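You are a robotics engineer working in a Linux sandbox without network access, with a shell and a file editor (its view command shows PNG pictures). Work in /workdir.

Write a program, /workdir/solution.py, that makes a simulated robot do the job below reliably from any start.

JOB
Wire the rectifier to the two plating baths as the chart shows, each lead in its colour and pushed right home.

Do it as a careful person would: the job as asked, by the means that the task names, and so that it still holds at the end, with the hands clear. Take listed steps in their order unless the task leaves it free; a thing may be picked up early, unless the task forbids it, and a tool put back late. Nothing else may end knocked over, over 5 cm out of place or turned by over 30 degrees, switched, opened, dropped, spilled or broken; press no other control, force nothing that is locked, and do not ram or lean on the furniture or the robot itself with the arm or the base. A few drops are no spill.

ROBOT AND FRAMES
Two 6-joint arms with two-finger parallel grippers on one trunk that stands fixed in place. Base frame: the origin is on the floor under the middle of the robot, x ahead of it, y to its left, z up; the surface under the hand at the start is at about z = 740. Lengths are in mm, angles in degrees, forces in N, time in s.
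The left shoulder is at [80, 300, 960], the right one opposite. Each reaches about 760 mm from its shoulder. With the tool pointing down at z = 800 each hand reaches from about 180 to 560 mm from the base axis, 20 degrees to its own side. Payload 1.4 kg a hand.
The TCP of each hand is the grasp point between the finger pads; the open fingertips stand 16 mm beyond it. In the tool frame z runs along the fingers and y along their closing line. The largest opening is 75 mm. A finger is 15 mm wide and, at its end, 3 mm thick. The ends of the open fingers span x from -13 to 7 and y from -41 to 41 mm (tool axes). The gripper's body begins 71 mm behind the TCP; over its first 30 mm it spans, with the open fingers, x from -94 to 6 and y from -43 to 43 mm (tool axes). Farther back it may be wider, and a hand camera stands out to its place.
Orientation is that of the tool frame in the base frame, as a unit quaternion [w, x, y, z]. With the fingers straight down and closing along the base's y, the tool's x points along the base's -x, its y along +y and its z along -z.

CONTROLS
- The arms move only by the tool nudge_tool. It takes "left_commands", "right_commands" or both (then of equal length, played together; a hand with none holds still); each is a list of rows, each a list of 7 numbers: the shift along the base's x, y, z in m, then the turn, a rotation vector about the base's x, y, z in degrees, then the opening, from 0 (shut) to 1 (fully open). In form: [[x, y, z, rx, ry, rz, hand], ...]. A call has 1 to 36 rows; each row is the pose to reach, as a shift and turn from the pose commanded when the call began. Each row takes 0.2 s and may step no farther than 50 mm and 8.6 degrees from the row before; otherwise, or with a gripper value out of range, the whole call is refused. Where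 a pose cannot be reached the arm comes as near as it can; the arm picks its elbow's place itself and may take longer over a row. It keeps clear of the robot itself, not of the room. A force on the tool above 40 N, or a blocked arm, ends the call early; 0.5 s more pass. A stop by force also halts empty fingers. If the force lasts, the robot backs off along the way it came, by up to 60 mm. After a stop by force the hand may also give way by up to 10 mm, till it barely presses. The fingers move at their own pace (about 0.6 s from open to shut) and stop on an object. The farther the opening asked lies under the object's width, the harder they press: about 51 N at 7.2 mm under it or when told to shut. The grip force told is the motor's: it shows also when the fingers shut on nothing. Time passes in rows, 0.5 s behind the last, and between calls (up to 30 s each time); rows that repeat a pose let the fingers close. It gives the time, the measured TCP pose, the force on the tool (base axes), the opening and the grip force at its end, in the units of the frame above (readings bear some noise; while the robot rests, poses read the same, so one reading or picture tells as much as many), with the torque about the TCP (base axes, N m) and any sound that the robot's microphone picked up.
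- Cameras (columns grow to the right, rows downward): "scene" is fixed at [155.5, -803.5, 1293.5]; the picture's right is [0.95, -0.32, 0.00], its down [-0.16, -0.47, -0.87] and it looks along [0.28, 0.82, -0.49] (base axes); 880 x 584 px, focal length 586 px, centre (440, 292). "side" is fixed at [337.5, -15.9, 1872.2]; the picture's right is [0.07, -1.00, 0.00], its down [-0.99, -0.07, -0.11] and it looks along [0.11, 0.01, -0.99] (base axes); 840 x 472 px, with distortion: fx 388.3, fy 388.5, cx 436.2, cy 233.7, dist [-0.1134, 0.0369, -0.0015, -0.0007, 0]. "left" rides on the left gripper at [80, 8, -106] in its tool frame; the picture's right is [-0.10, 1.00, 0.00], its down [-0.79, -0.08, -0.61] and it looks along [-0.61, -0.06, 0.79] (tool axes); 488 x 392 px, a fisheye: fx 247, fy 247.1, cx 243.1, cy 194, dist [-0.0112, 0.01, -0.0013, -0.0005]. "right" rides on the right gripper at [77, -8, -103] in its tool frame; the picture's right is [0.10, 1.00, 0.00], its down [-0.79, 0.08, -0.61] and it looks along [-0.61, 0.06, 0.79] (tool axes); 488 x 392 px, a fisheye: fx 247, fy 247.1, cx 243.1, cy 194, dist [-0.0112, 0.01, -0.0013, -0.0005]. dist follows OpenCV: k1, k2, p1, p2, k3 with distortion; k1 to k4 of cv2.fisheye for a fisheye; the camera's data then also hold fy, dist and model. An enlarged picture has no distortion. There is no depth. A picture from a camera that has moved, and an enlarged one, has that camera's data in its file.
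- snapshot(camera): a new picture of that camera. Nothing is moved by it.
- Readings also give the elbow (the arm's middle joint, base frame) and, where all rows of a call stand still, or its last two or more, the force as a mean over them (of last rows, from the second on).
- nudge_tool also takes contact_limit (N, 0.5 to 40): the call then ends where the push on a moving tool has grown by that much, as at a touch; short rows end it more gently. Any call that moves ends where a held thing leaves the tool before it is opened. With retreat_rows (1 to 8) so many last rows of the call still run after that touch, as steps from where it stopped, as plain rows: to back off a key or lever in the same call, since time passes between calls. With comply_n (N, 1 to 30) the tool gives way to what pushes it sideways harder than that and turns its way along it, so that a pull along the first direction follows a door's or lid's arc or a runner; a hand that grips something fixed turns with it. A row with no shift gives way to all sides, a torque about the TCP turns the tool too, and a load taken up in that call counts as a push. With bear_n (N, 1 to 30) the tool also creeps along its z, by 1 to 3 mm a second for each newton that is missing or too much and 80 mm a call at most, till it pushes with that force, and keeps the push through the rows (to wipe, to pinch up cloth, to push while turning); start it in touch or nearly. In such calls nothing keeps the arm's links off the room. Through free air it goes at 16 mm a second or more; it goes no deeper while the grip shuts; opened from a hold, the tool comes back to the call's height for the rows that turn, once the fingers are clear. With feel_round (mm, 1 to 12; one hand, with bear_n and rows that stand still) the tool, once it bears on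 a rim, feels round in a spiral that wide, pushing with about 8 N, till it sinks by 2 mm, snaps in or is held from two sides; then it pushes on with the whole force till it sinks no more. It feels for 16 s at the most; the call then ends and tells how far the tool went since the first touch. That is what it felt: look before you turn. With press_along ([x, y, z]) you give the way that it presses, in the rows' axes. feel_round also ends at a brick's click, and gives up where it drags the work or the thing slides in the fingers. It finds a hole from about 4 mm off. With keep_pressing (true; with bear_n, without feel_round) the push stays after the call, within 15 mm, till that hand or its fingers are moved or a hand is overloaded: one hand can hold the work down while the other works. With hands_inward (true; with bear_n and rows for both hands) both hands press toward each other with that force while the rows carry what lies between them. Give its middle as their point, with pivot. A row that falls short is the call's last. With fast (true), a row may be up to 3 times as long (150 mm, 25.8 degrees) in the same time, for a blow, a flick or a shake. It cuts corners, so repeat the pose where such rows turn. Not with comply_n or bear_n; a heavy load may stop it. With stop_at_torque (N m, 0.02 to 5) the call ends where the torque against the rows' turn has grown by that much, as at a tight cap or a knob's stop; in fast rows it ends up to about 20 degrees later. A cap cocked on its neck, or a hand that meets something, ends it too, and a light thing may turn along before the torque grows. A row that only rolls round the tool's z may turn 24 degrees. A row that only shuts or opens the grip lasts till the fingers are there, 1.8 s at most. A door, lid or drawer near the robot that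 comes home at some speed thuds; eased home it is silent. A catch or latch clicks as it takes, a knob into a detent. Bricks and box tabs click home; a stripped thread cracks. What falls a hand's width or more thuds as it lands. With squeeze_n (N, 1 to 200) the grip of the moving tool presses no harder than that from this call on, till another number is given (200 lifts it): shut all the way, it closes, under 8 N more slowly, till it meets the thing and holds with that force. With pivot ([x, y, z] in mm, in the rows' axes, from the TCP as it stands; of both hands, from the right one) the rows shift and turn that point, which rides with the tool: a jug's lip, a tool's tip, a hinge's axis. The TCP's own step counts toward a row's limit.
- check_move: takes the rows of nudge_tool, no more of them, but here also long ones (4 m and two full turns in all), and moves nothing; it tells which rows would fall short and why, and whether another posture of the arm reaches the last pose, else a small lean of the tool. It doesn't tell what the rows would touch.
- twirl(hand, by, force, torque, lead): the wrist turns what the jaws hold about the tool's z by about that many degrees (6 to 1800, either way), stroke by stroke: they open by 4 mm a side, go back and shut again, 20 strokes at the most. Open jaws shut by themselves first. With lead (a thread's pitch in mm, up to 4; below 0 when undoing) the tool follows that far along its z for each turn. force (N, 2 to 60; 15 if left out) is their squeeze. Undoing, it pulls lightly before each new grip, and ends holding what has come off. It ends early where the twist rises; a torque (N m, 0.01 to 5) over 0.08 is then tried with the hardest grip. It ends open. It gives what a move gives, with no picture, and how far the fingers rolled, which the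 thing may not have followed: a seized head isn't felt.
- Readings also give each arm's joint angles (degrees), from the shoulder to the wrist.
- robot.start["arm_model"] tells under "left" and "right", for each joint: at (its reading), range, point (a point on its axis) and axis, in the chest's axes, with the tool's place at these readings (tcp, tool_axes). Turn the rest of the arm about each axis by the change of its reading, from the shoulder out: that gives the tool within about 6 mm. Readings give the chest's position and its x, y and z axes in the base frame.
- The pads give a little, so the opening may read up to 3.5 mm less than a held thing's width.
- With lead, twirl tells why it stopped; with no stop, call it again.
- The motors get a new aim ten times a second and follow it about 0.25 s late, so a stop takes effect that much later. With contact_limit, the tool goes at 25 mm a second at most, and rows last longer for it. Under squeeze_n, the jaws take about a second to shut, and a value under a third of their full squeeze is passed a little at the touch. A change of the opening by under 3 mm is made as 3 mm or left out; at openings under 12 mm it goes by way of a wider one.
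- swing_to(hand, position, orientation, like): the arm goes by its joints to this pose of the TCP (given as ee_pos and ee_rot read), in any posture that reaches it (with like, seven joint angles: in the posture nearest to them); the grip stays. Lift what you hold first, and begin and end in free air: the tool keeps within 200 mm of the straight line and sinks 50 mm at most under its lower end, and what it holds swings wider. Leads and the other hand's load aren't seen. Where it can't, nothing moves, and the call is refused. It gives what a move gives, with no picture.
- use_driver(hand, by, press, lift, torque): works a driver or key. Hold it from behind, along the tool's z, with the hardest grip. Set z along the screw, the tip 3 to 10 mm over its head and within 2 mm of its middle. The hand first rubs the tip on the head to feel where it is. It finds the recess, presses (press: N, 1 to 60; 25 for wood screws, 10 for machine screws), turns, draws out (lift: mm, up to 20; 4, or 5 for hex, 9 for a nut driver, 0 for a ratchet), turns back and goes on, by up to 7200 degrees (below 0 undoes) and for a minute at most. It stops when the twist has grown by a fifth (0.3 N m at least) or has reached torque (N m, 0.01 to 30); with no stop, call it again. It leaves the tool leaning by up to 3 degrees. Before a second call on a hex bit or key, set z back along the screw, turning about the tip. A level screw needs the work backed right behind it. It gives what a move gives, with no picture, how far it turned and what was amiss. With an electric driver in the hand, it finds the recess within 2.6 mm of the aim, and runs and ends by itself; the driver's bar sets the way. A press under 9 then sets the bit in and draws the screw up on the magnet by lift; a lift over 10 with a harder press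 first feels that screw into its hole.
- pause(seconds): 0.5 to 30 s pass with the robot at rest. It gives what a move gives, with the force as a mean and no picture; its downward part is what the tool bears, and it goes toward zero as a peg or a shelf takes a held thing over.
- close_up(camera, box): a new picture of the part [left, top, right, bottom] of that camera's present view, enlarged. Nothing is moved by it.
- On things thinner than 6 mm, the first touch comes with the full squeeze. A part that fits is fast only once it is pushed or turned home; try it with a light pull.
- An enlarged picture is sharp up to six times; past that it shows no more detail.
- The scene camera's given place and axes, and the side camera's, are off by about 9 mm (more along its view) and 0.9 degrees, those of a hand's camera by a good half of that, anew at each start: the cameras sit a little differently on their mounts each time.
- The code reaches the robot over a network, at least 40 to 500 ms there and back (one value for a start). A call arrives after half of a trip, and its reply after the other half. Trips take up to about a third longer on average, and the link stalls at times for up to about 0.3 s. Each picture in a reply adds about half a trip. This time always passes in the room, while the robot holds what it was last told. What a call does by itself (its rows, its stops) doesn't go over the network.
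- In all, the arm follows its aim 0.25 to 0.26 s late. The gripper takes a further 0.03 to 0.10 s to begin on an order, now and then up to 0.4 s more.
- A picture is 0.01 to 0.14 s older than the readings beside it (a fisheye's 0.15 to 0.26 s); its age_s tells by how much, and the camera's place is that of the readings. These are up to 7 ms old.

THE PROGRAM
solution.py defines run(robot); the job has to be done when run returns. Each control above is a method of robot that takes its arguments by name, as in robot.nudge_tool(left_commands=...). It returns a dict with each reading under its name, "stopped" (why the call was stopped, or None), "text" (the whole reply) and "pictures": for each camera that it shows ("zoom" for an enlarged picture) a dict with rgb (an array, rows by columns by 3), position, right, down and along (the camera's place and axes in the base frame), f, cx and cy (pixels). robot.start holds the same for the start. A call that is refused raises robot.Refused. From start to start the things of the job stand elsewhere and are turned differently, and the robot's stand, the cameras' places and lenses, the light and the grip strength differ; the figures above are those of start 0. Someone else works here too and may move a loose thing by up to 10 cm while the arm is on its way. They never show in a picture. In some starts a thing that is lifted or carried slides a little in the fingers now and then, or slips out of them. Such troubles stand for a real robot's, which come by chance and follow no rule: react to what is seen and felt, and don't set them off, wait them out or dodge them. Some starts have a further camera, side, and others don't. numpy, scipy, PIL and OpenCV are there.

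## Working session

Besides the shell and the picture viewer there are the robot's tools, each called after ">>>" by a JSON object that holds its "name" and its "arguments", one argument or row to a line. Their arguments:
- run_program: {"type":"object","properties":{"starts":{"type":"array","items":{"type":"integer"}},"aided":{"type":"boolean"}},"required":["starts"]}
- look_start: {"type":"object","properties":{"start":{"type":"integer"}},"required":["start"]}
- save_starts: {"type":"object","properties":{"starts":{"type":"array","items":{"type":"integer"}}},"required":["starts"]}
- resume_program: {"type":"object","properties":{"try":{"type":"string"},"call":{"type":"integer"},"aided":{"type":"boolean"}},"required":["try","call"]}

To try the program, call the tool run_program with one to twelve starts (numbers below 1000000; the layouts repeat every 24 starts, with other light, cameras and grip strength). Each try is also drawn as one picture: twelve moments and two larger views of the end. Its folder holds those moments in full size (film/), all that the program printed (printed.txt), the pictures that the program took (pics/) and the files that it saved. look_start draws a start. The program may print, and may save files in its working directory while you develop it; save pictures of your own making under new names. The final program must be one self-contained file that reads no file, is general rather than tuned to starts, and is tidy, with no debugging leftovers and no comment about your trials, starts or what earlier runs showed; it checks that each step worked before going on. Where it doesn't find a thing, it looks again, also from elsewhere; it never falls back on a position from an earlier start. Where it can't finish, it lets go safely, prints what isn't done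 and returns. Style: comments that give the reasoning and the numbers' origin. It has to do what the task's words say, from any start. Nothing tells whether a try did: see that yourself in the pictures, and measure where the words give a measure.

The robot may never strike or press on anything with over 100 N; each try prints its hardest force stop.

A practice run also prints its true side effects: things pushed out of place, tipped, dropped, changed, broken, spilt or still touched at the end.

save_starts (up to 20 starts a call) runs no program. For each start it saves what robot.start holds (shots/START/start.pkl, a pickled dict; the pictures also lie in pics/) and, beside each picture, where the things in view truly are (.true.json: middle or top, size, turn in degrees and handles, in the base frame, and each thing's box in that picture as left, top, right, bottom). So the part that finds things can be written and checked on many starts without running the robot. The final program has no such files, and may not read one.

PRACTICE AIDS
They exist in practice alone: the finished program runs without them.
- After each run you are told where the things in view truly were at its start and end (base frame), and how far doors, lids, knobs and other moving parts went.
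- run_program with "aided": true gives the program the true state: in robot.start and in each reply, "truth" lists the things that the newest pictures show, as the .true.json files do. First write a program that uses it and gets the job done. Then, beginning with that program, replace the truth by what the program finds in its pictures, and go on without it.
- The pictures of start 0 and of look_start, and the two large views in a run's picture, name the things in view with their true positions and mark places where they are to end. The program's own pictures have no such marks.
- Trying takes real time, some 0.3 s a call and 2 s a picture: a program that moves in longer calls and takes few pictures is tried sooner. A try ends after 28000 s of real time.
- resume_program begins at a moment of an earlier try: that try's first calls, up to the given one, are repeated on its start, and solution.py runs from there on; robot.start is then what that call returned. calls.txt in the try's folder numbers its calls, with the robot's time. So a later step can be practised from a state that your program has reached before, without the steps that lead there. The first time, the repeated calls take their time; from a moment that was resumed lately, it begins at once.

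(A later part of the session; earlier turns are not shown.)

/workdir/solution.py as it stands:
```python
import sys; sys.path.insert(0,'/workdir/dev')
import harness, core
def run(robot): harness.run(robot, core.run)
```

```bash
cd /workdir && cat dev/parts/d_sight.py dev/parts/e_room.py dev/parts/f_hold.py
```

```text
# ---------------------------------------------------------------------------------------------------
# Finding plugs and following cords
# ---------------------------------------------------------------------------------------------------
# The middle of a plug's body, the way its pin points, and how well the picture bears that out (0 to 1).
Plug = namedtuple("Plug", "colour middle axis score")

BRASS = len(COLOURS)


def tints(view, point, span=40):
    """How red, black, yellow and brassy each pixel is, from 0 to 1, for things about as far off as point.

    As shares of the ground's red, green and blue, red is (1.06, 0.39, 0.38), black (0.38, 0.37, 0.39),
    yellow (1.08, 1.03, 0.33) and brass about (0.94, 0.81, 0.48). Shadows stay above 0.6. The ground is
    sought within span mm.
    """
    red, green, blue = cv2.split(whitened(view.rgb, span * view.focal[0] / distance(point, view.place)))
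    return cv2.merge([ramp(red - green - np.abs(green - blue), 0.12, 0.48), ramp(np.maximum(red, green), 0.70, 0.45),
                      ramp(green - blue, 0.15, 0.5), ramp((green - blue) / (green + blue + 0.1), 0.03, 0.13)])


def newly_covered(view, earlier, row):
    """How surely each pixel shows a thing that an earlier view from there lacks, and not just a shadow."""
    points = view.meet(np.indices(view.rgb.shape[1::-1]).T, row.middle, row.inward)
    now, then = (np.log(cv2.GaussianBlur(v.sample(points), (0, 0), 1.2) + 12) for v in (view, earlier))
    change = now - then - np.median(now - then, (0, 1))
    return ramp(np.max([np.ptp(change, axis=-1), change.max(-1), -change.min(-1) - 0.25], 0), 0.06, 0.2)


def plug_stencils(colour, axis, plane, ray, step, rear, front):
    """What a plug's plastic and its pin cover of a plane when seen along a ray, as matched filters.

    The plug lies in the plane, and only its part from rear to front counts. Each stencil is positive
    inside the outline and negative just outside, and a perfect match sums to 1.
    """
    normal = np.cross(*plane)
    frame = np.array([axis, np.cross(normal, axis), normal])
    half = int(42 / step)
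    circle = np.array([level(a)[:2] for a in range(0, 360, 30)]) + 1e-6
    square = 4 * np.sign(circle) + 2 * circle      # the body's edges are rounded by 2 mm

    def outline(*sections):
        points = np.vstack([np.c_[np.full(len(ring), along), ring] for along, ring in sections]) @ frame
        flat = (points - np.outer(points @ normal / (ray @ normal), ray)) @ plane.T / step + half
        fine = np.zeros((4 * half + 2,) * 2, np.uint8)
        cv2.fillConvexPoly(fine, cv2.convexHull(np.int32(np.round((2 * flat + 0.5) * 16))), 1, shift=4)
        return cv2.resize(np.float32(fine), None, fx=0.5, fy=0.5, interpolation=cv2.INTER_AREA)

    plastic = outline((max(rear, 1 - BODY_HALF), square), (BODY_HALF - 1.5, square), (BODY_HALF, 0.75 * square))
    if rear < -BODY_HALF:
        plastic = np.maximum(plastic, outline((-BODY_HALF, 4.5 * circle), (-TAIL, 3 * circle)))
    pin = outline((BODY_HALF, PIN_RADIUS * circle), (TIP - 1.5, PIN_RADIUS * circle), (TIP - 0.2, 0.9 * circle))
    # A yellow plug's own cord looks like a pin, but goes on where a pin ends.
    beyond = outline((TIP + 2, 3 * circle), (TIP + 9, 4 * circle)) * (colour == "yellow")
    along = (np.indices(pin.shape).T - half) @ plane @ axis * step
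    stencils = []
    for cover, bare, blur in ((plastic, 0, 3.0), (pin * (1 - plastic), beyond * (1 - pin), 2.0)):
        stencil = cover - 0.7 * cv2.GaussianBlur(cover, (0, 0), blur / step) * (1 - plastic * (1 - cover)) - 0.5 * bare
        stencil *= (rear + 2 < along) & (along < front)
        stencils.append(stencil / max(1, np.sum(stencil * cover)))
    return stencils


def match_plug(view, tint, colour, origin, plane, reach, angles, step, rear=-TAIL, front=np.inf):
    """The best place within reach of origin, and the best of the angles, for a plug that lies in a plane."""
    spare = int(reach / step)
    half = int(42 / step) + spare
    sheet = view.sample(origin + (np.indices((2 * half + 1,) * 2).T - half) * step @ plane, tint)
    layers = [np.ascontiguousarray(sheet[..., k]) for k in (COLOURS.index(colour), BRASS)]
    found = []
    for angle in angles:
        axis = level(angle)[:2] @ plane
        plastic, pin = (cv2.matchTemplate(layer, stencil, cv2.TM_CCORR) for layer, stencil
                        in zip(layers, plug_stencils(colour, axis, plane, origin - view.place, step, rear, front)))
        _, score, _, spot = cv2.minMaxLoc(0.65 * plastic + 0.35 * pin)
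        found.append(Plug(colour, origin + (np.array(spot) - spare) * step @ plane, axis, score))
    return max(found, key=lambda plug: plug.score)


def find_lying_plug(view, tint, colour, near, reach, headings):
    flat = np.eye(3)[:2]
    rough = match_plug(view, tint, colour, near, flat, reach, headings, 1.0)
    if rough.score < 0.35:
        return rough
    return match_plug(view, tint, colour, rough.middle, flat, 2, heading_of(rough.axis) + np.arange(-6, 7, 1.5), 0.5)


def find_disc(view, tint, colour, row, near):
    """Where on the panel a socket's disc shows, and how clearly."""
    step, spare, half = 0.2, 25, 80
    plane = np.array([row.left, UP])
    sheet = view.sample(near + (np.indices((2 * (half + spare) + 1,) * 2).T - half - spare) * step @ plane,
                        tint[..., COLOURS.index(colour)])
    out = np.hypot(*(np.indices((2 * half + 1,) * 2) - half)) * step - DISC_RADIUS
    stencil = np.float32(-out * np.exp(-out ** 2 / 2))
    _, score, _, spot = cv2.minMaxLoc(cv2.matchTemplate(sheet, stencil / stencil[stencil > 0].sum(), cv2.TM_CCORR))
    return near + (np.array(spot) - spare) * step @ plane, score


def standing_out(view, row, name):
    """By how much the plug in a socket stands out from right home; None if none is seen in it.

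    Plug and disc have one colour, so the body's rear shoulder is measured against the disc's rim. The
    shoulder is rounder than its stencil, which makes a flush plug seem 1.4 +- 0.4 mm too deep.
    """
    hole, colour = row.socket(name), SOCKETS[name][0]
    tint = ramp(tints(view, hole), 0.2, 0.45)
    disc = find_disc(view, tint, colour, row, hole)[0]
    across = unit(np.cross(row.inward, hole - view.place))
    plug = max((match_plug(view, tint, colour, disc - (BODY_HALF + 4) * row.inward,
                           np.array([row.inward, turn(np.radians(roll) * row.inward) @ across]), 8, [0], 0.25, front=-3)
                for roll in range(-45, 45, 15)), key=lambda plug: plug.score)
    return row.before(plug.middle) - BODY_HALF + 1.4 if plug.score > 0.35 else None


class BenchMap:
    """What lies before the panels, from pictures taken high above it."""

    DEPTH, BEHIND, HALF_WIDTH = 300, 60, 700    # the bench's front edge is 300 mm before the panels

    def __init__(self, row, views):
        self.row, self.views = row, views
        self.tints = [tints(view, view.meet(np.array(view.rgb.shape[1::-1]) / 2, PLUG_Z * UP, UP)) for view in views]
        self.points = row.place(*np.mgrid[-self.BEHIND:self.DEPTH, -self.HALF_WIDTH:self.HALF_WIDTH], 2)
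        self.sheet = np.max([view.sample(self.points, tint) for view, tint in zip(views, self.tints)], 0)
        self.covered = self.sheet[..., :BRASS].max(-1)
        self.crowding = cv2.GaussianBlur(self.covered, (0, 0), 12)

    def read(self, layer, points):
        return ndimage.map_coordinates(layer, [self.row.before(points) + self.BEHIND,
                                               self.row.leftward(points) + self.HALF_WIDTH], order=1, mode="nearest")

    def clutter(self, point):
        """The share of the bench near a point that is covered; a single cord makes 0.15."""
        return self.read(self.crowding, point[None])[0]

    def plugs(self, colour, count):
        """The best plugs of a colour that lie on the bench, count at the most."""
        bulk = cv2.GaussianBlur(self.sheet[..., COLOURS.index(colour)], (0, 0), 5)
        bulk *= self.row.before(self.points) > np.where(np.abs(self.row.leftward(self.points)) < 415, 3, -40)
        found = []
        for _ in range(count + 8 if count else 0):
            _, peak, _, (x, y) = cv2.minMaxLoc(bulk)
            if peak < 0.5:      # a single cord reaches 0.4, a plug 0.8
                break
            cv2.circle(bulk, (x, y), 14, 0, -1)
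            near = np.r_[self.points[y, x, :2], PLUG_Z]
            for view, tint in zip(self.views, self.tints):
                if view.shows([near + 40 * level(heading) for heading in range(0, 360, 90)]):
                    found.append(find_lying_plug(view, tint, colour, near, 14, range(0, 360, 10)))
        plugs = []
        for plug in sorted(found, key=lambda plug: -plug.score):
            known = any(abs((plug.middle - other.middle) @ other.axis) < 30
                        and abs(np.cross(plug.middle - other.middle, other.axis)[2]) < 10 for other in plugs)
            if plug.score > 0.58 and not known and unit_clearance(self.row, plug.middle + TIP * plug.axis) > -6:
                plugs.append(plug)
        return plugs[:count]

    def walk_cord(self, plug):
        """Yields the length walked from a plug's tail and the likeliest spots, directions and costs there.

        This beam search goes in steps of 5 mm. It pays for leaving the colour and for bending, which
        keeps it straight on at crossings.
        """
        stride, beam = 5.0, 1200
        own = cv2.GaussianBlur(self.sheet[..., COLOURS.index(plug.colour)], (0, 0), 1)
        stray = ramp(own, 0.8, 0.2) * (1.5 - 1.2 * self.covered) # it may run on under another cord
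        bends = np.radians([0, -5, 5, -11, 11, -20, 20])
        spots, ways, costs = np.array([plug.middle - TAIL * plug.axis]), np.radians([heading_of(-plug.axis)]), np.zeros(1)
        for walked in np.arange(stride, CORD_LENGTH + 60, stride):
            ways = (ways[:, None] + bends).ravel()
            steps = np.c_[np.cos(ways), np.sin(ways), 0 * ways]
            spots = np.repeat(spots, len(bends), 0) + stride * steps
            costs = (costs[:, None] + (bends / 0.35) ** 2).ravel() + self.read(stray, spots)
            order = np.argsort(costs)
            cells = np.round(np.c_[spots[order, :2] / 2, ways[order] / 0.15]) @ [1e7, 1e3, 1]
            keep = order[np.sort(np.unique(cells, return_index=True)[1])[:beam]]
            spots, ways, costs = spots[keep], ways[keep], costs[keep]
            yield walked, spots, steps[keep], costs

    def cord_costs(self, plug, ends):
        """For each of the other ends, how badly the best cord from this plug to it fits the pictures."""
        goals = [self._goal(end) for end in ends]
        best = np.full(len(ends), 40.0)
        for walked, spots, steps, costs in self.walk_cord(plug):
            for k, (end, (goal, slack)) in enumerate(zip(ends, goals)):
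                misfit = np.sum((spots - goal)[:, :2] ** 2, 1) / 36 + 8 * (1 - steps @ end.axis)
                best[k] = min(best[k], np.min(costs + misfit) + ((walked - CORD_LENGTH) / slack) ** 2)
        return best

    def _goal(self, plug):
        """Where a plug's tail shows on the map, and how far the cord's length may seem off up to there."""
        tail = plug.middle - TAIL * plug.axis
        if tail[2] < PLUG_Z + 10:
            return tail, 8.0
        view = min(self.views, key=lambda view: distance(view.place, tail))
        return view.place + (tail - view.place) * (view.place[2] - BENCH) / (view.place[2] - tail[2]), 30.0
# ---------------------------------------------------------------------------------------------------
# Room to move
# ---------------------------------------------------------------------------------------------------
def box_clearance(row, points, low, high):
    """How far points lie outside a box given as (before the panels, to the left, above the bench)."""
    local = np.stack([row.before(points), row.leftward(points), points[..., 2] - BENCH], -1)
    outside = np.maximum(low - local, local - high)
    return np.linalg.norm(np.maximum(outside, 0), axis=-1) + np.minimum(outside.max(-1), 0)


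def unit_clearance(row, points):
    return np.min([box_clearance(row, points, (-200, right, -99), (-setback, left, height))
                   for right, left, setback, height in BOXES], 0)


def hand_points(arm, tcp, tool, opening):
    """Points along the hand's edges: fingers that flare to 37 mm thick, body, wrist, camera and motor."""
    inner = opening / 2
    edges = np.array([[(7, inner + 3.5, 16), (0, inner + 37, -60)], [(-9, inner + 3.5, 16), (-60, inner + 37, -66)],
                      [(-9, inner, 16), (-92, inner, -66)], [(0, inner + 37, -60), (-60, inner + 37, -66)],
                      [(6, 50, -72), (-94, 45, -72)], [(-44, 50, -90), (-44, 45, -200)],
                      [(-94, 20, -101), (-85, 20, -200)], [(0, 20, -110), (97, 22, -100)]])
    half = np.linspace(edges[:, 0], edges[:, 1], 9).reshape(-1, 3)
    # The fifth joint's motor, 66 mm across, stands out from the wrist by 95 mm in the arm's plane.
    wrist = tcp + tool @ arm.chain.wrist
    across = unit(np.cross(UP, wrist - arm.chain.points[0]))
    outward = unit(np.cross(tool[:, 2], across))
    motor = np.array(list(itertools.product((60, 95), (-33, 33), (-33, 33))))
    return np.vstack([tcp + np.vstack([half, half * [1, -1, 1]]) @ tool.T,
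                      wrist + motor @ [outward, across, np.cross(outward, across)]])


class Room:
    """What a hand must keep clear of: the units, the plugs in them, the robot's stand and the other arm."""

    STAND_FRONT, STAND_TOP = 182.0, 885.0   # of the slab under the arms, with the margin that the robot keeps
    LINK_RADIUS = 45.0

    def __init__(self, rig, row, seated):
        self.rig, self.row, self.seated = rig, row, seated

    def clearance(self, arm, tcp, tool, opening):
        points = hand_points(arm, tcp, tool, opening)
        gaps = [unit_clearance(self.row, points), np.max(points[:, ::2] - [self.STAND_FRONT, self.STAND_TOP], 1)]
        for name in self.seated:
            middle = np.array([20, SOCKETS[name][1], SOCKET_HEIGHT])
            gaps.append(box_clearance(self.row, points, middle - [22, 8, 8], middle + [22, 8, 8]))
        return np.min(gaps)

    def admits(self, arm, tcp, tool, opening):
        return self.clearance(arm, tcp, tool, opening) > 2 and arm.reaches(tcp, tool)

    def _balls(self, arm, q, opening):
        joints = arm.chain.forward(q)[2]
        hand = hand_points(arm, *arm.pose((q, 0)), opening)
        links = np.linspace(joints[:4], joints[1:5], 7).reshape(-1, 3)
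        return np.vstack([hand, links]), np.r_[np.zeros(len(hand)), np.full(len(links), self.LINK_RADIUS)]

    def gap_between_arms(self, arm, q, opening):
        other = self.rig.other(arm)
        mine, my_radii = self._balls(arm, q, opening)
        its, its_radii = self._balls(other, other.posture.q, other.width)
        return np.min(cdist(mine, its) - my_radii[:, None] - its_radii)

    def _free(self, arm, q, opening):
        pose = arm.pose((q, 0))
        return min(self.clearance(arm, *pose, opening), self.gap_between_arms(arm, q, opening) - 15,
                   hand_points(arm, *pose, opening)[:, 2].min() - BENCH - 25)

    def first_clear(self, arm, paths, opening):
        """The first path that keeps 18 mm clear of everything, or as much as its ends do."""
        for path in paths:
            wanted = min(20, self._free(arm, arm.posture.q, opening), self._free(arm, path[-1], opening)) - 2
            if all(self._free(arm, q, opening) > wanted for q in path):
                return path
        raise Trouble(f"the {arm.hand} hand has no clear way")

    def move(self, arm, tcp, tool, opening):
        """Takes an empty hand to a pose: directly if that is clear, else over the top."""
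        start, end = arm.pose(), (tcp, tool)
        there = distance(start[0], tcp) < 8 and distance(start[1], tool) < 0.05
        if there and opening == arm.opening and not arm.adrift:
            return

        def paths():
            yield arm.arc(start, end)
            for height, between in itertools.product((170, 240), (arm.arc, arm.line)):
                rise, sink = ((self.row.place(max(self.row.before(p), 120), self.row.leftward(p),
                                              max(p[2] - BENCH, height)), axes) for p, axes in (start, end))
                yield arm.line(start, rise) + between(rise, sink) + arm.line(sink, end)

        arm.follow(self.first_clear(arm, paths(), max(opening, arm.width)), opening)
        if arm.adrift and tcp[2] > BENCH + 200:
            arm.swing(tcp, tool)
        if distance(arm.pose()[0], tcp) > 15:
            arm.adrift = True
            raise Trouble(f"the {arm.hand} hand fell short of its pose")
# ---------------------------------------------------------------------------------------------------
# Taking hold of a plug
# ---------------------------------------------------------------------------------------------------
# The fingers' front edges slope at 45 degrees. Tilted by 42 they stand nearly upright, which keeps
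# them 8 mm off the rectifier's top edge, and the camera behind them still clears the bench.
TILT = 42.0
OPENING = 22.0      # 5 mm to spare on each side, yet narrow enough to get in between neighbours
HOVER = 55.0
SET_BACK = 10.5     # of the fingers' lowest corners behind the body's middle; 14 mm of it stay free

# How the hand stands to the plug. A yaw of 180 takes it from the pin's side.
Hold = namedtuple("Hold", "tilt yaw roll")


def hold_cost(hold):
    return (hold.roll / 16) ** 2 + (wrap(2 * hold.yaw) / 20) ** 2


# Where reach or a panel forbids a square hold, the fingers come askew and right the plug as they shut.
PLUGGING_HOLDS = sorted((Hold(TILT, yaw, roll) for yaw in (0, 7, -7, 14, -14, 21, -21)
                         for roll in (0, 8, -8, 16, -16, 23, -23, 30, -30)), key=hold_cost)
SHIFTING_HOLDS = sorted((Hold(tilt, yaw + skew, roll) for tilt in (10, TILT) for yaw in (0, 180)
                         for skew in (0, 20, -20) for roll in (0, 16, -16, 30, -30)), key=hold_cost)
CORD_HOLDS = [hold for hold in SHIFTING_HOLDS if hold.roll == 0]


def holding_pose(plug, hold, lift=0.0):
    """The hand's pose that holds a lying plug, fingertips 1 mm over the bench, or lift mm back from there."""
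    heading, yaw, roll = np.radians([heading_of(plug.axis), hold.yaw, hold.roll])
    frame = turn([0, 0, heading]) @ turn([roll, 0, 0]) @ turn([0, 0, yaw])
    tool = frame @ attitude(0, hold.tilt)
    # The fingers' lowest corners go as far past the plug's axis as the lower one has room for.
    depth = (BODY_RADIUS - 1 - 9.5 * abs(np.sin(roll))) / np.cos(roll)
    corner = plug.middle - (SET_BACK - 4) * plug.axis + frame @ [-4, 0, lift - depth]   # the pads bear 4 mm ahead
    return corner - tool @ Arm.FINGERTIPS.mean(0), tool


def find_hold(room, arm, plug, holds):
    return next((hold for hold in holds if all(room.admits(arm, *holding_pose(plug, hold, lift), OPENING)
                                               for lift in (0, HOVER, HOVER / 2))), None)


def holds_plug(arm):
    """The 12 mm body reads 11 between the pads; a sleeve reads less, a cord caught with it more."""
    return 10.0 < arm.width < 12.3


def holds_cord(arm):
    return 1.0 < arm.width < 5.0


def check_held(arm, holds=holds_plug):
    if not holds(arm):
        raise Trouble(f"the {arm.hand} hand has no proper hold (opening {arm.width} mm)")


CARRY_BEFORE, CARRY_HEIGHT = 125.0, 78.0    # of the TCP: the pin passes over the plugs that are in


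def lead_along(arm, path):
    """Follows a path with a lead in the hand, in stretches short enough to notice a snag in time.

    The arm gives way by 3 mm for each N, so a cord that goes taut gets 20 N at the most.
    """
    places = [arm.pose()[0]] + [arm.pose((q, 0))[0] for q in path]
    back, first = [arm.posture.q] + path, 0
    for last in range(1, len(path) + 1):
        if last == len(path) or distance(places[first], places[last + 1]) > 62:
            arm.follow(path[first:last])
            check_held(arm, lambda arm: arm.width > 1)
            print('   lag', round(distance(arm.pose()[0], places[last]), 1)) if distance(arm.pose()[0], places[last]) > 6 else 0  #dbg
            if distance(arm.pose()[0], places[last]) > 14:
                arm.follow(back[max(0, first - 1):last][::-1])
                raise Trouble("the lead is caught on something")
            first = last


def carry(room, arm, tcp, tool):
    """Carries a lead's end to above a pose, low over the bench and by a lane between panels and stand."""
    row, start, end = room.row, arm.pose(), (np.r_[tcp[:2], BENCH + CARRY_HEIGHT], tool)

    def paths():
        for higher, farther, between in itertools.product((0, 40, 90), (0, 30, -20, 60), (arm.line, arm.arc)):
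            on, off = ((row.place(CARRY_BEFORE + farther, row.leftward(p), CARRY_HEIGHT + higher), axes)
                       for p, axes in (start, end))
            if arm.reaches(*on):
                yield arm.line(start, on, 20) + between(on, off, 20) + arm.line(off, end, 20)
            else:
                yield between(start, off, 20) + arm.line(off, end, 20)

    lead_along(arm, room.first_clear(arm, paths(), arm.width))
```

```bash
cd /workdir && cat dev/parts/g_plug.py
```

```text
# ---------------------------------------------------------------------------------------------------
# Plugging in
# ---------------------------------------------------------------------------------------------------
# A plug in the fingers: its pin's tip in tool axes, and the tilt of the hand that sets the pin level.
Grip = namedtuple("Grip", "tip tilt")


def square_grip(tilt):
    return Grip(Arm.FINGERTIPS.mean(0) + attitude(0, tilt).T @ [TIP + SET_BACK, 0, BODY_RADIUS - 1], tilt)


class Plugging:
    """One arm at work on one socket, while the other arm's camera looks on."""

    STAND_OFF = 14.0    # from there the onlooker sees the pin against the white panel, beside the disc
    # Under a push the wrist bends, unseen by its readings: mm and degrees for each N.
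    GIVE, NOD = 0.22, 0.07
    # A plug is home if it is seen to stand out by less than twice the scatter of that measure. If it
    # was also felt to go home, it may seem out by as much as a cord behind it can falsify its outline.
    SEEN_FLUSH, FELT_FLUSH = 0.8, 2.0

    def __init__(self, room, arm, name):
        self.room, self.row, self.rig = room, room.row, room.rig
        self.arm, self.onlooker = arm, room.rig.other(arm)
        self.name, self.colour, self.hole = name, SOCKETS[name][0], room.row.socket(name)
        self.axes = np.array([self.row.inward, self.row.left, UP])
        self.grip, self.flush = square_grip(TILT), self.SEEN_FLUSH
        # Rolling the hand about the pin, toward its own shoulder, lets it reach farther across. A push
        # needs some reach beyond the pin's length.
        self.cost = np.inf
        for self.roll in np.array([0, -12, -24]) * arm.side:
            if arm.reaches(*self.pose(-80)) and arm.reaches(*self.pose(50)):
                self.cost = abs(self.roll) / 12 + distance(arm.chain.points[0], self.hole) / 200
                break

    def pose(self, depth, rock=0.0, height=0.0):
        """The hand's pose with the pin level, or rocked up about its tip, and that tip so deep in the hole."""
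        tool = attitude(self.row.heading, self.grip.tilt + rock, self.roll)
        return self.hole + np.dot([depth, 0, height], self.axes) - tool @ self.grip.tip, tool

    def tip(self):
        """Where the readings put the pin's tip: how deep, and how far left of and above the hole."""
        tcp, tool = self.arm.pose()
        return self.axes @ (tcp + tool @ self.grip.tip - self.hole)

    def insert(self):
        """True once the held plug is in and let go; False with it still held, clear of the panel."""
        gate = self.pose(47 - CARRY_BEFORE, height=20)
        carry(self.room, self.arm, *gate)
        check_held(self.arm)
        bare = self.look_from(55)
        for _ in range(3):
            if not self.line_up(bare):
                break
            if self.find_hole():
                self.push_home()
                return True
        self.arm.glide(*gate, 12)
        self.room.move(self.onlooker, *self.onlooker.parking(), 75)
        return False

    # ---- looking on
    def look(self):
        self.rig.rest()
        return self.onlooker.look_at(self.hole - 22 * self.row.inward, 45)

    def look_from(self, angle):
        """Looks from about that angle to the pin, and from high enough to see over the neighbouring plugs."""
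        onlooker, room = self.onlooker, self.room
        for away, more in itertools.product((380, 430, 490), (0, 8, -8)):
            heading = self.row.heading - (angle + more) * onlooker.side
            tool = attitude(heading, 32)
            camera = self.hole - 22 * self.row.inward + away * unit(UP / 3 - level(heading))
            tcp = camera - tool @ (onlooker.mount[0] * [1, 0, 1])
            if (room.admits(onlooker, tcp, tool, 75)
                    and room.gap_between_arms(onlooker, onlooker.joints_for(tcp, tool), 75) > 45):
                room.move(onlooker, tcp, tool, 75)
                return self.look()
        raise Trouble(f"the {onlooker.hand} hand has no place to look on from")

    def line_up(self, bare):
        """Holds the plug before its socket and measures how it sits in the fingers; False if too badly."""
        hole, colour, usual = self.hole, self.colour, square_grip(TILT)
        disc, clarity = find_disc(bare, tints(bare, hole), colour, self.row, hole)
        for _ in range(3):
            lead_along(self.arm, self.arm.line(self.arm.pose(), self.pose(-self.STAND_OFF), 8))
            view = self.look()
            check_held(self.arm)
            tint = tints(view, hole, 100) * newly_covered(view, bare, self.row)[..., None]
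            if clarity > 0.5:
                view.place = view.place + hole - disc   # so the pin is measured against the socket itself
            tcp, tool = self.arm.pose()
            plane = (tool @ attitude(0, TILT).T).T[::2]     # ahead and up, midway between the pads
            plug = match_plug(view, tint, colour, tcp + tool @ usual.tip - TIP * plane[0], plane, 14,
                              range(-48, 49, 6), 0.5, rear=4)
            angle = heading_of(plane @ plug.axis)
            plug = match_plug(view, tint, colour, plug.middle, plane, 1.6, angle + np.arange(-4, 4.1), 0.2, rear=4)
            assumed = self.grip
            self.grip = Grip(tool.T @ (plug.middle + TIP * plug.axis - tcp), TILT - heading_of(plane @ plug.axis))
            print('   held', attitude(0, TILT) @ (self.grip.tip - usual.tip), round(self.grip.tilt, 1), round(plug.score, 2), 'disc', disc - hole, round(clarity, 2), 'room', round(self.room.clearance(self.arm, *self.pose(PIN_LENGTH), 12), 1)); DBG('held', view, plug, hole)  #dbg
            # Two thirds of the pin are enough to hold the plug while the hand takes a better grip.
            if plug.score < 0.5 or abs(self.grip.tilt - TILT) > 14 or self.room.clearance(
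                    self.arm, *self.pose(12), 12) < 0:
                return False
            if distance(self.grip.tip, assumed.tip) < 5:
                return True
        return False

    # ---- pushing
    def press(self, steps):
        """Steps of (depth, rock, force along the pin, to the left and upward)."""
        self.arm.press([(*self.pose(depth, rock), np.dot(force, self.axes)) for depth, rock, force in steps])
        check_held(self.arm)

    def find_hole(self):
        """True once the pin is 6 mm in.

        The round tip finds the hole by itself from 1 mm off. From farther, it is led round on the disc
        under a light push, by a sideways force that grows until it overcomes friction.
        """
        self.arm.settle(*self.pose(-3), self.row.inward, 0.8)
        print('   lined', self.tip())  #dbg
        self.press([(depth, 0, [push, 0, 0]) for depth, push in ((-1.5, 0), (0, 0), (1.5, 1.5), (3, 3), (5, 4))])
        print('   touch', self.tip())  #dbg
        for sway in (0, 1.8, 2.5, 3.2, 4.0):
            depth = self.tip()[0]
            if depth > 6:
                break
            circle = [(depth - 1, 0, [2, *(sway * level(angle)[:2] * [1, 1.2])]) for angle in range(0, 360, 45) if sway]
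            self.press(circle + [(depth + 1, 0, [4, 0, 0]), (depth + 4, 0, [5, 0, 0])])
            print('   sway', sway, self.tip())  #dbg
        return self.tip()[0] > 6

    def push_home(self):
        """Pushes a pin that is in its hole as far as it will go, and lets go whatever happens."""
        print('   in ', self.arm.hand, self.tip())  #dbg
        try:
            if self.rock_in():
                self.flush = self.FELT_FLUSH
        except Trouble as trouble:
            print(f"The push at {self.name} was broken off: {trouble}.")
        # Leaving upward and back takes the fingers off the plug without touching its cord.
        self.arm.grip(OPENING + 4)
        tcp, tool = self.arm.pose()
        self.arm.glide(tcp + tool @ attitude(0, TILT).T @ [-25, 0, 45], tool, 12)

    def rock_in(self):
        """True once the plug is felt to be home.

        The pin slides freely for 12 mm. The rest is a tight fit that takes 12 to 21 N, so the push grows
        stroke by stroke, while the plug is rocked by 2 degrees so that it cannot jam. The snap comes
        short of home, so the strokes go on after it until one of them gains nothing.
        """
        depth, *aside = self.tip()
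        self.grip = self.grip._replace(tip=self.grip.tip - self.arm.pose()[1].T @ (aside @ self.axes[1:]))
        self.rig.snapped, begun_in = False, depth > 14
        self.press([(d, 0, [6, 0, 0]) for d in np.linspace(depth, max(depth, 14), 4)])
        depth, push, home = self.tip()[0] - self.GIVE * 6, 9.0, False
        for stroke in range(14):
            steady = self.rig.snapped and push > 16 or begun_in and push > 21
            push = push if steady else min(push + 2.5, 22 + stroke / 2)
            self.press([(depth + 1, rock + self.NOD * push, [push, 0, 0]) for rock in (-1, 0.5, 1.6, 0.3, -1, -2.3)])
            gain, depth = self.tip()[0] - self.GIVE * push - np.array([depth, 0])
            print('   push', push, self.tip() - [self.GIVE * push, 0, 0], self.arm.torque)  #dbg
            home = steady and gain < 0.4
            if home or unit_clearance(self.row, hand_points(self.arm, *self.pose(depth), 12)).min() < 1:
                break
        self.press([(depth, 0, [push / 2, 0, 0]), (depth, 0, [0, 0, 0])])
        return home

    # ---- checking
    def make_sure(self, view):
        """Whether the plug is right home, after up to two more pushes; None if it is not in at all."""
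        out = self.measure(view)
        for _ in range(2):
            if out is None or self.is_flush(out):
                break
            self.push_again(max(out, 0.0))
            out = self.measure(self.look())
        return None if out is None else self.is_flush(out)

    def is_flush(self, out):
        return -2 * self.flush < out < self.flush

    def measure(self, view):
        """A cord may hide the plug or blur its outline, so a bad finding is checked from another angle."""
        outs = [standing_out(view, self.row, self.name)]
        DBG('home', view, None)  #dbg
        if outs[0] is None or not self.is_flush(outs[0]):
            outs.append(standing_out(self.look_from(66), self.row, self.name))
        print('   out', self.name, [o and round(float(o), 1) for o in outs])  #dbg
        return min((out for out in outs if out is not None), key=abs, default=None)

    def push_again(self, out):
        """Takes a fresh grip on a plug that stands out; it lets the hand lean back a little more."""
        arm, depth = self.arm, PIN_LENGTH - out
        self.grip = square_grip(TILT + 2)
        above = self.pose(depth - 25, height=45)
        self.room.move(arm, *above, OPENING + 4)
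        if arm.adrift:
            arm.swing(*above)
        arm.glide(*self.pose(depth - 1, height=15), 10)
        arm.settle(*self.pose(depth), self.row.left, 1.2)
        arm.grip(0)
        self.push_home()
```

```bash
cd /workdir && cat dev/parts/h_job.py; cat dev/build.py; cat dev/probes.py
```

```text
# ---------------------------------------------------------------------------------------------------
# Choosing the next step
# ---------------------------------------------------------------------------------------------------
# One end of a lead, the socket for it, the lead's other end, and how little this is wished for now.
Task = namedtuple("Task", "plug socket mate cost")
# How a task is taken on. The way is "plug", or else "shift" or "tug", which only bring the plug to a
# better place, by its body or by its cord. The handle is the plug, or a stand-in for it on the cord.
Plan = namedtuple("Plan", "task way arm handle hold cost")
# A plan that was begun, and the opening at which the fingers stopped, if it came to that.
Attempt = namedtuple("Attempt", "plan width")


class Planner:
    """Decides from the latest map of the bench which end to take next, and how."""

    def __init__(self, room):
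        self.room, self.row, self.seated = room, room.row, room.seated
        self.attempts = []
        self.last_seen = {}     # for each colour with two leads, where the ends of each were
        self.bench = None

    def attempts_at(self, handle):
        return [attempt for attempt in self.attempts if attempt.plan.handle.colour == handle.colour
                and distance(attempt.plan.handle.middle, handle.middle) < 30]

    def plan(self, task, way, arm, handle, hold, effort):
        """What has failed at a place is liked less, most of all with the same hand and in the same way."""
        setbacks = sum(5 if (old.way, old.arm) == (way, arm) else 1.5 for old, _ in self.attempts_at(handle))
        return Plan(task, way, arm, handle, hold, task.cost + (effort + hold_cost(hold) + setbacks) / 2)

    def choose(self, bench):
        self.bench = bench
        loose = [plug for colour in COLOURS for plug in bench.plugs(
            colour, sum(kind == colour and name not in self.seated for name, (kind, _) in SOCKETS.items()))]
        print('   loose', *[f'{p.colour[0]}({self.row.before(p.middle):.0f},{p.middle[1]:.0f},h{heading_of(p.axis):.0f},{p.score:.2f})' for p in loose])  #dbg
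        plans = []
        for task in (task for colour in COLOURS for task in self.tasks(colour, loose)):
            direct = list(self.plans(task))
            plans += direct if any(plan.cost < task.cost + 7 for plan in direct) else direct + list(self.tugs(task))
        if not plans:
            raise Trouble("no loose plug is in sight and in reach")
        for p in sorted(plans, key=lambda plan: plan.cost)[:4]: print('   plan', p.way, p.handle.middle[:2].round(), p.task.socket, p.arm.hand, tuple(p.hold), round(p.cost, 1))  #dbg
        return min(plans, key=lambda plan: plan.cost)

    def plug_in(self, name):
        return Plug(SOCKETS[name][0], self.row.socket(name) - BODY_HALF * self.row.inward, self.row.inward, 1.0)

    def tasks(self, colour, loose):
        """What may be done next with the leads of a colour."""
        lines = sorted((sorted(line[1:], key=lambda name: SOCKETS[name][1]) for line in CHART
                        if line[0] == colour and not set(line[1:]) <= set(self.seated)),
                       key=lambda line: SOCKETS[line[0]][1])
        fresh = [line for line in lines if not set(line) & set(self.seated)]
        begun = {b: self.plug_in(a) for line in lines for a, b in (line, line[::-1]) if a in self.seated}
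        plugs = [plug for plug in loose if plug.colour == colour]
        ends = plugs + list(begun.values())
        leads, doubt = self.pair_up(colour, plugs, ends) if len(lines) > 1 else ([ends] * (len(ends) == 2), 0)
        # The lead farther right takes the line farther right, and so do its ends, so that cords do not cross.
        choices = []
        for lead in sorted(leads, key=lambda lead: sum(self.row.leftward(plug.middle) for plug in lead)):
            rest = [(lead[0], name, end) for name, end in begun.items() if lead[1] is end]
            if not rest and fresh:
                lead = sorted(lead, key=lambda plug: self.row.leftward(plug.middle))
                rest = zip(lead, fresh.pop(0), lead[::-1])
            choices += rest
        return [Task(plug, name, mate, doubt + self.lateness(plug, name, loose)) for plug, name, mate in choices]

    def lateness(self, plug, name, loose):
        """The reasons to leave an end till later.

        A lead with both ends in is a loop, which catches any plug that is carried out of it. So the ends
        for the rectifier, which must cross the bench, all go first, and those near the panels before
        others are laid over them. A plug in a socket also bars the hand from plugs that lie under it.
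        """
        barred = any(other is not plug and self.row.before(other.middle) < 75
                     and abs(self.row.leftward(other.middle) - SOCKETS[name][1]) < 80 for other in loose)
        return 14 * any(name == line[2] for line in CHART) + self.row.before(plug.middle) / 25 + 16 * barred

    def pair_up(self, colour, plugs, ends):
        """Which ends of two leads of one colour belong together, and how much doubt there is of it."""
        traced = {}
        for i, plug in enumerate(plugs):
            for j, cost in enumerate(self.bench.cord_costs(plug, ends)):
                traced.setdefault((min(i, j), max(i, j)), []).append(cost)
        costs = {(i, j): np.mean(both_ways) + self.change(colour, ends[i], ends[j])
                 for (i, j), both_ways in traced.items() if i != j}
        options = [[a, b] for a, b in itertools.combinations(costs, 2) if len({*a, *b}) == 4]
        options = sorted((sum(map(costs.get, option)), option)
                         for option in options or [[pair] for pair in costs if len(costs) > 1 or costs[pair] < 70])
        print('   pairs', colour, {k: (round(float(np.mean(traced[k]))), round(float(v))) for k, v in costs.items()}, [round(float(o[0])) for o in options])  #dbg
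        if not options:
            return [], 0
        leads = [[ends[k] for k in pair] for pair in options[0][1]]
        doubt = 30 * ramp(options[1][0] - options[0][0], 15, 0) if len(options) > 1 else 0
        if len(leads) == 2 and not doubt:
            self.last_seen[colour] = np.array([[plug.middle for plug in lead] for lead in leads])
        return leads, doubt

    def change(self, colour, *ends):
        """How far two ends must have strayed if they are one of the leads as last seen.

        Curled and crossing cords mislead the eye, so this counts for more than their look: a stray of
        40 mm as much as a cord that cannot be followed at all. A plug in a socket does not stray.
        """
        weights = np.array([1 if end.middle[2] < PLUG_Z + 10 else 100 for end in ends])
        strays = [weights * np.linalg.norm([end.middle for end in ends] - order, axis=1)
                  for lead in self.last_seen.get(colour, []) for order in (lead, lead[::-1])]
        return min((25 * np.log1p(stray / 10).sum() for stray in strays), default=0)

    def moved(self, plug, place):
        """Keeps track of an end that the robot itself has moved."""
        if plug.colour in self.last_seen:
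            ends = self.last_seen[plug.colour]
            ends[np.linalg.norm(ends - plug.middle, axis=-1) < 5] = place

    def plans(self, task):
        for arm in self.room.rig.arms:
            for way, holds, effort in (("plug", PLUGGING_HOLDS, Plugging(self.room, arm, task.socket).cost),
                                       ("shift", SHIFTING_HOLDS, 9)):
                hold = find_hold(self.room, arm, task.plug, holds) if effort < np.inf else None
                if hold:
                    yield self.plan(task, way, arm, task.plug, hold, effort)

    def tugs(self, task):
        """Plans to take a plug that the fingers cannot get at by a bare stretch of its cord."""
        for walked, spots, steps, costs in self.bench.walk_cord(task.plug):
            if walked > 200 or costs[0] > 10:
                return
            if walked % 20 == 0:
                handle = task.plug._replace(middle=spots[0] - SET_BACK * steps[0], axis=-steps[0])
                effort = 12 + walked / 80 + 20 * self.bench.clutter(spots[0])
                for arm in self.room.rig.arms:
                    hold = find_hold(self.room, arm, handle, CORD_HOLDS)
                    if hold:
                        yield self.plan(task, "tug", arm, handle, hold, effort)

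    def bare_spot(self, plan, hold):
        """Where to lay a held handle so that its plug lies clear and can be taken to its socket."""
        task, arm, row = plan.task, plan.arm, self.row
        tcp, tool = arm.pose()
        heading, overhang = heading_of(-tool[:, 0]) - hold.yaw, distance(task.plug.middle, plan.handle.middle)
        spots = []
        for before, aside, swing in itertools.product(range(110, 201, 30), range(-320, 321, 40), range(-180, 180, 30)):
            handle = task.plug._replace(middle=row.place(before, row.leftward(tcp) + aside, BODY_RADIUS),
                                        axis=level(heading + swing))
            plug = handle._replace(middle=handle.middle + overhang * handle.axis)
            toward_mate = task.mate.middle - handle.middle
            taut = task.mate.middle[2] > PLUG_Z + 10 and np.linalg.norm(toward_mate) > CORD_LENGTH - 30 - overhang
            if 105 < row.before(plug.middle) < 215 and not taut:
                # A cord that leaves toward its other end is hardly bent, and will not spring away.
                spots.append((20 * self.bench.clutter(plug.middle) + abs(aside) / 150 + abs(swing) / 90
                              + unit(toward_mate) @ plug.axis, handle, plug))
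        takers = [taker for taker in self.room.rig.arms if Plugging(self.room, taker, task.socket).cost < np.inf]
        fallback = None
        for _, handle, plug in sorted(spots, key=lambda spot: spot[0]):
            if find_hold(self.room, arm, handle, [hold]):
                # Once it is let go, its cord may swing the plug round a little.
                swung = [plug._replace(axis=level(heading_of(plug.axis) + more)) for more in (-15, 15)]
                if any(all(find_hold(self.room, taker, each, PLUGGING_HOLDS[:1]) for each in swung) for taker in takers):
                    return handle
                fallback = fallback or handle
        if fallback is None:
            raise Trouble("there is no place to lay the plug down")
        return fallback


# ---------------------------------------------------------------------------------------------------
# The job
# ---------------------------------------------------------------------------------------------------
class Job:
    ROUNDS = 26         # ten plugs, and room for shifting, slips and misses

    def __init__(self, rig, row):
        self.rig, self.row = rig, row
        self.seated = {}    # the sockets that have their plug, and whether it is right home
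        self.room = Room(rig, row, self.seated)
        self.planner = Planner(self.room)

    def run(self):
        for round_number in range(self.ROUNDS):
            try:
                if self.rig.popped or len(self.seated) == len(SOCKETS):
                    self.inspect()
                if len(self.seated) == len(SOCKETS):
                    return
                self.carry_out(self.planner.choose(self.look_over(round_number)))
            except Trouble as trouble:
                print(f"Starting this step over: {trouble}.")
                for arm in self.rig.arms:
                    self.let_go(arm)

    def look_over(self, round_number):
        """Maps the bench, from a slightly different place each time so that nothing stays hidden."""
        spread = (250, 215, 285)[round_number % 3]
        self.raise_hands(lambda arm: (self.row.place(200, spread * arm.side, 290), attitude(0, 10)))
        self.rig.rest()
        return BenchMap(self.row, [arm.look_at(self.row.place(135, left * arm.side, 0), 180)
                                   for arm in self.rig.arms for left in (spread - 115, spread + 110)])

    def carry_out(self, plan):
        other = self.rig.other(plan.arm)
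        self.room.move(other, *other.parking(), 75)
        hold = self.pick(plan)
        plugging = Plugging(self.room, plan.arm, plan.task.socket)
        try:
            if plan.way == "plug" and plugging.insert():
                self.seated[plugging.name] = False
            else:
                self.lay_down(plan, hold)
        finally:
            self.planner.moved(plan.task.plug, self.planner.plug_in(plugging.name).middle
                               if plugging.name in self.seated else np.r_[plan.arm.pose()[0][:2], PLUG_Z])
        if plugging.name in self.seated:
            self.note(plugging.name, plugging.make_sure(plugging.look()))

    def note(self, name, home):
        if home is None:
            del self.seated[name]
            print(f"There is no plug in {name}.")
        else:
            self.seated[name] = home
            print(f"The {SOCKETS[name][0]} plug is {'home' if home else 'short of home'} in {name}.")

    def inspect(self):
        """Looks at every plug again, since work on later leads may have tugged at earlier ones."""
        for arm in self.rig.arms:
            self.raise_hands(Arm.parking)
            for name in [name for name in SOCKETS if name in self.seated and (SOCKETS[name][1] + 1) * arm.side > 0]:
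                self.room.move(arm, *arm.parking(), arm.opening)
                plugging = Plugging(self.room, arm, name)
                self.note(name, plugging.make_sure(plugging.look_from(55)))
        self.rig.popped = False

    # ---- fetching
    def pick(self, plan):
        arm, handle, hold = plan.arm, plan.handle, plan.hold
        holds = holds_cord if plan.way == "tug" else holds_plug
        widths = [width for _, width in self.planner.attempts_at(handle) if width is not None]
        self.planner.attempts.append(Attempt(plan, None))
        arm.grip(OPENING)
        self.room.move(arm, *holding_pose(handle, hold, HOVER), OPENING)
        if plan.way != "tug":
            handle = self.look_closer(arm, handle)
            hold = find_hold(self.room, arm, handle, sorted(
                (other for other in (PLUGGING_HOLDS if plan.way == "plug" else SHIFTING_HOLDS)
                 if other.tilt == hold.tilt and abs(other.yaw - hold.yaw) < 45), key=hold_cost))
            if not hold:
                raise Trouble(f"there is no room to take the {handle.colour} plug")
        arm.settle(*holding_pose(handle, hold, 16), UP, 1.2)
        # If a cord alongside was caught last time, the fingers stay above it. After a miss, for a cord,
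        # and where a roll leaves one finger high, they bear on the bench, which rules out errors of height.
        lift = 3.5 if widths and widths[-1] > 13 else 0.0
        arm.glide(*holding_pose(handle, hold, lift), 5)
        if not lift and (plan.way == "tug" or abs(hold.roll) > 10 or widths and widths[-1] < 10):
            arm.press([(*holding_pose(handle, hold, -2), -3 * UP)])
        print('   down', attitude(heading_of(handle.axis), 0).T @ (arm.pose()[0] - holding_pose(handle, hold, lift)[0]) * [-1, 1, -1], tuple(hold), lift)  #dbg
        arm.grip(0)
        self.planner.attempts[-1] = Attempt(plan, arm.width)
        print('   shut', attitude(heading_of(handle.axis), 0).T @ (arm.pose()[0] - holding_pose(handle, hold, lift)[0]) * [-1, 1, -1], arm.width)  #dbg
        # Drawing the plug back as it rises slips it out from under any cord that lies across it. Even
        # with a poor hold that is worth doing, as the plug then lies differently for the next try.
        tcp, tool = holding_pose(handle, hold, 6)
        drawn = (tcp - 30 * handle.axis - max(0.0, 30 * -handle.axis @ self.row.inward) * self.row.inward, tool)
        if not self.room.admits(arm, *drawn, 12):
            drawn = (tcp, tool)
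        raised = (drawn[0] + holding_pose(handle, hold, HOVER)[0] - tcp, tool)
        path = arm.line(arm.pose(), drawn, 10)
        if not holds(arm):
            arm.follow(path)
            check_held(arm, holds)
            path = []
        arm.follow(path + arm.line(drawn, raised, 15))
        check_held(arm, holds)
        return hold

    def look_closer(self, arm, plug):
        """The plug as the hand above it sees it."""
        self.rig.rest()
        view = arm.look_at(plug.middle, 60)
        seen = find_lying_plug(view, tints(view, plug.middle), plug.colour, plug.middle, 12,
                               heading_of(plug.axis) + np.arange(-20, 21, 10))
        print('   hover', seen.middle - plug.middle, round(wrap(heading_of(seen.axis) - heading_of(plug.axis)), 1), round(seen.score, 2)); DBG('hover', view, seen)  #dbg
        if seen.score < 0.5:
            raise Trouble(f"the {plug.colour} plug is not where it was seen")
        # The view is flat, so an error in the hand's height looks like a shift along the bench. The
        # plug is taken to be on the line of sight, near where the map has it.
        ray = unit(seen.middle - view.place)
        return seen._replace(middle=seen.middle + np.clip(0.8 * (plug.middle - seen.middle) @ ray, -5, 3) * ray)

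    def lay_down(self, plan, hold):
        arm, hold = plan.arm, Hold(hold.tilt, 180 * round(hold.yaw / 180), 0)
        spot = self.planner.bare_spot(plan, hold)
        print('   lay down', spot.middle, heading_of(spot.axis))  #dbg
        carry(self.room, arm, *holding_pose(spot, hold))
        arm.glide(*holding_pose(spot, hold, 2.5), 10)
        arm.grip(OPENING)
        arm.glide(*holding_pose(spot, hold, HOVER))

    # ---- clearing off
    def raise_hands(self, pose_for):
        """The hand that is farther out on its own side goes first, and so makes room for the other."""
        for arm in sorted(self.rig.arms, key=lambda arm: arm.side * (arm.pose()[0] - pose_for(arm)[0])[1]):
            self.room.move(arm, *pose_for(arm), max(arm.opening, OPENING))

    def let_go(self, arm):
        """Sets down whatever a hand still holds, and lifts it off the bench. Each part is tried regardless."""
        tcp, tool = arm.pose()
        if arm.opening == 0 and arm.width > 1 and tcp[2] > BENCH + 35:
            with contextlib.suppress(Trouble):
                for height in (tcp[2] - BENCH, 25):
                    arm.glide(self.row.place(max(self.row.before(tcp), 110), self.row.leftward(tcp), height), tool, 10)
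        with contextlib.suppress(Trouble):
            arm.grip(max(arm.opening, OPENING))
        tcp = arm.pose()[0]
        if tcp[2] < BENCH + 70:
            with contextlib.suppress(Trouble):
                arm.glide(tcp + HOVER * unit(np.cross(tool[:, 1], np.cross(UP, tool[:, 1]))), tool)


def run(robot):
    rig, seated = Rig(robot), {}
    try:
        job = Job(rig, Survey(rig).run())
        seated = job.seated
        job.run()
        job.raise_hands(Arm.parking)
    except Trouble as trouble:
        print(f"Stopped: {trouble}.")
    undone = [name for name in SOCKETS if not seated.get(name)]
    print(f"Not done: no plug is right home in {', '.join(undone)}." if undone else "All five leads are plugged in.")
import sys,glob
src='\n\n'.join(open(f).read() for f in sorted(glob.glob('/workdir/dev/parts/*.py')))
open('/workdir/dev/core.py','w').write(src)
if len(sys.argv)>1 and sys.argv[1]=='final': open('/workdir/solution.py','w').write(''.join(l for l in src.splitlines(True) if '#dbg' not in l))
elif len(sys.argv)>1:
    entry=sys.argv[2] if len(sys.argv)>2 else 'core'
    open('/workdir/solution.py','w').write(f"import sys; sys.path.insert(0,'/workdir/dev')\nimport harness, {entry}\ndef run(robot): harness.run(robot, {entry}.run)\n")
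import core,cv2,numpy as np,pickle,os
def install(L):
    os.makedirs('d',exist_ok=True)
    def DBG(tag,view,plug,pt=None):
        im=view.rgb[...,::-1].copy();dot=lambda P,c:cv2.circle(im,tuple(np.clip(view.project(P),-999,999).round().astype(int)),2,c,-1)
        if plug is not None:
            for t in(-15,15,33): dot(plug.middle+t*plug.axis,(0,255,0))
        if pt is not None: dot(pt,(255,255,0))
        cv2.imwrite(f'd/{L.n:04d}_{tag}.jpg',im[::-1,::-1])
    core.DBG=DBG
    init=core.BenchMap.__init__
    def f(s,row,views):
        init(s,row,views);b,l=np.mgrid[-60:320,620:-620:-1];P=row.place(b,l,4);best=np.full(b.shape,1e9);mos=np.zeros((*b.shape,3))
        for v in views:
            d=np.where(v.sample(P,np.ones(v.rgb.shape[:2]))>0.99,np.linalg.norm(P-v.place,axis=-1),1e9);m=d<best;best[m]=d[m];mos[m]=v.sample(P)[m]
        cv2.imwrite(f'd/{L.n:04d}_map.jpg',np.uint8(mos[...,::-1]));pickle.dump((row.numbers,views),open(f'd/{L.n:04d}_map.pkl','wb'))
    core.BenchMap.__init__=f
    keep_states(L,'state.pkl')
def keep_states(L,path):
    f=open(path,'wb');jobs=[];ji=core.Job.__init__;call=core.Rig.call
    def init(s,rig,row): ji(s,rig,row);jobs.append(s)
    def c(s,control,**k):
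        if jobs and jobs[-1].row is not None:
            j=jobs[-1];pickle.dump((L.n,[(a.errors,a.command,a.opening,tuple(a.posture)) for a in s.arms],j.row.numbers,dict(j.seated)),f);f.flush()
        return call(s,control,**k)
    core.Job.__init__=init;core.Rig.call=c
def restore(L,run,n):
    """the job as it stood after call n of a run"""
    import harness
    run='/workdir/runs/'+run;now=L.start;L.start=next(harness.load(run))[2];rig=core.Rig(L)
    with open(run+'/state.pkl','rb') as f:
        while True:
            m,arms,row,seated=pickle.load(f)
            if m==n: break
    for a,(e,c,o,p) in zip(rig.arms,arms): a.errors,a.command,a.opening,a.posture=e,c,o,core.Posture(*p)
    job=core.Job(rig,core.Row(*row));job.seated.update(seated);rig.rest()
    return job
```

```bash
cd /workdir && ls runs/028_start14/d/*map.jpg | head -40; grep -v '^   \(push\|sway\|touch\|lined\|down\|shut\|hover\|in \|held\)' runs/028_start14/printed.txt | head -120 | cut -c1-220
```

```text
runs/028_start14/d/0065_map.jpg
runs/028_start14/d/0104_map.jpg
runs/028_start14/d/0141_map.jpg
runs/028_start14/d/0185_map.jpg
runs/028_start14/d/0223_map.jpg
runs/028_start14/d/0271_map.jpg
runs/028_start14/d/0293_map.jpg
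runs/028_start14/d/0336_map.jpg
runs/028_start14/d/0355_map.jpg
runs/028_start14/d/0376_map.jpg
runs/028_start14/d/0436_map.jpg
runs/028_start14/d/0476_map.jpg
runs/028_start14/d/0514_map.jpg
runs/028_start14/d/0523_map.jpg
runs/028_start14/d/0532_map.jpg
runs/028_start14/d/0541_map.jpg
runs/028_start14/d/0550_map.jpg
runs/028_start14/d/0559_map.jpg
runs/028_start14/d/0568_map.jpg
runs/028_start14/d/0577_map.jpg
runs/028_start14/d/0586_map.jpg
runs/028_start14/d/0595_map.jpg
runs/028_start14/d/0604_map.jpg
runs/028_start14/d/0613_map.jpg
runs/028_start14/d/0622_map.jpg
runs/028_start14/d/0631_map.jpg
```

```bash
cd /workdir && cat dev/s; dev/s 028 18 315 335 200; ls runs/028_start18 runs/028_start18/film
```

```text
#!/bin/bash
# dev/s RUN START from to
awk -v a=$3 -v b=$4 '$1>=a&&$1<=b' /workdir/runs/$1_start$2/out.txt | awk '/ plan /{if(p)next;p=1} !/ plan /{p=0} 1' | grep -v "pairs\|array" | cut -c1-${5:-130}; echo
 319    loose r(180,-438,h-96,0.89) r(78,203,h100,0.86) b(256,-475,h-89,0.91) b(190,341,h110,0.89)
 319    plan plug [475. 203.] degreasing anode left (42.0, -21, 0) 20.6
 324    hover [-3.   3.5  0. ] -1.5 0.86
 327    > the left forearm leant on something, up to 10 N stopped in row 4 (left hand): the arm was blocked; the commanded pose is now the measured one
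 327 Starting this step over: the left hand's move ended early (stopped in row 4 (left hand): the arm was blocked; the commanded pose is now the measured one).

runs/028_start18:
calls.txt
core_used.txt
d
film
film.png
log.pkl
out.txt
pics
printed.txt
solution.py
state.pkl

runs/028_start18/film:
00_0s.png
01_35s.png
02_59s.png
03_107s.png
04_152s.png
05_219s.png
06_271s.png
07_382s.png
08_531s.png
09_693s.png
10_769s.png
11_876s.png
```

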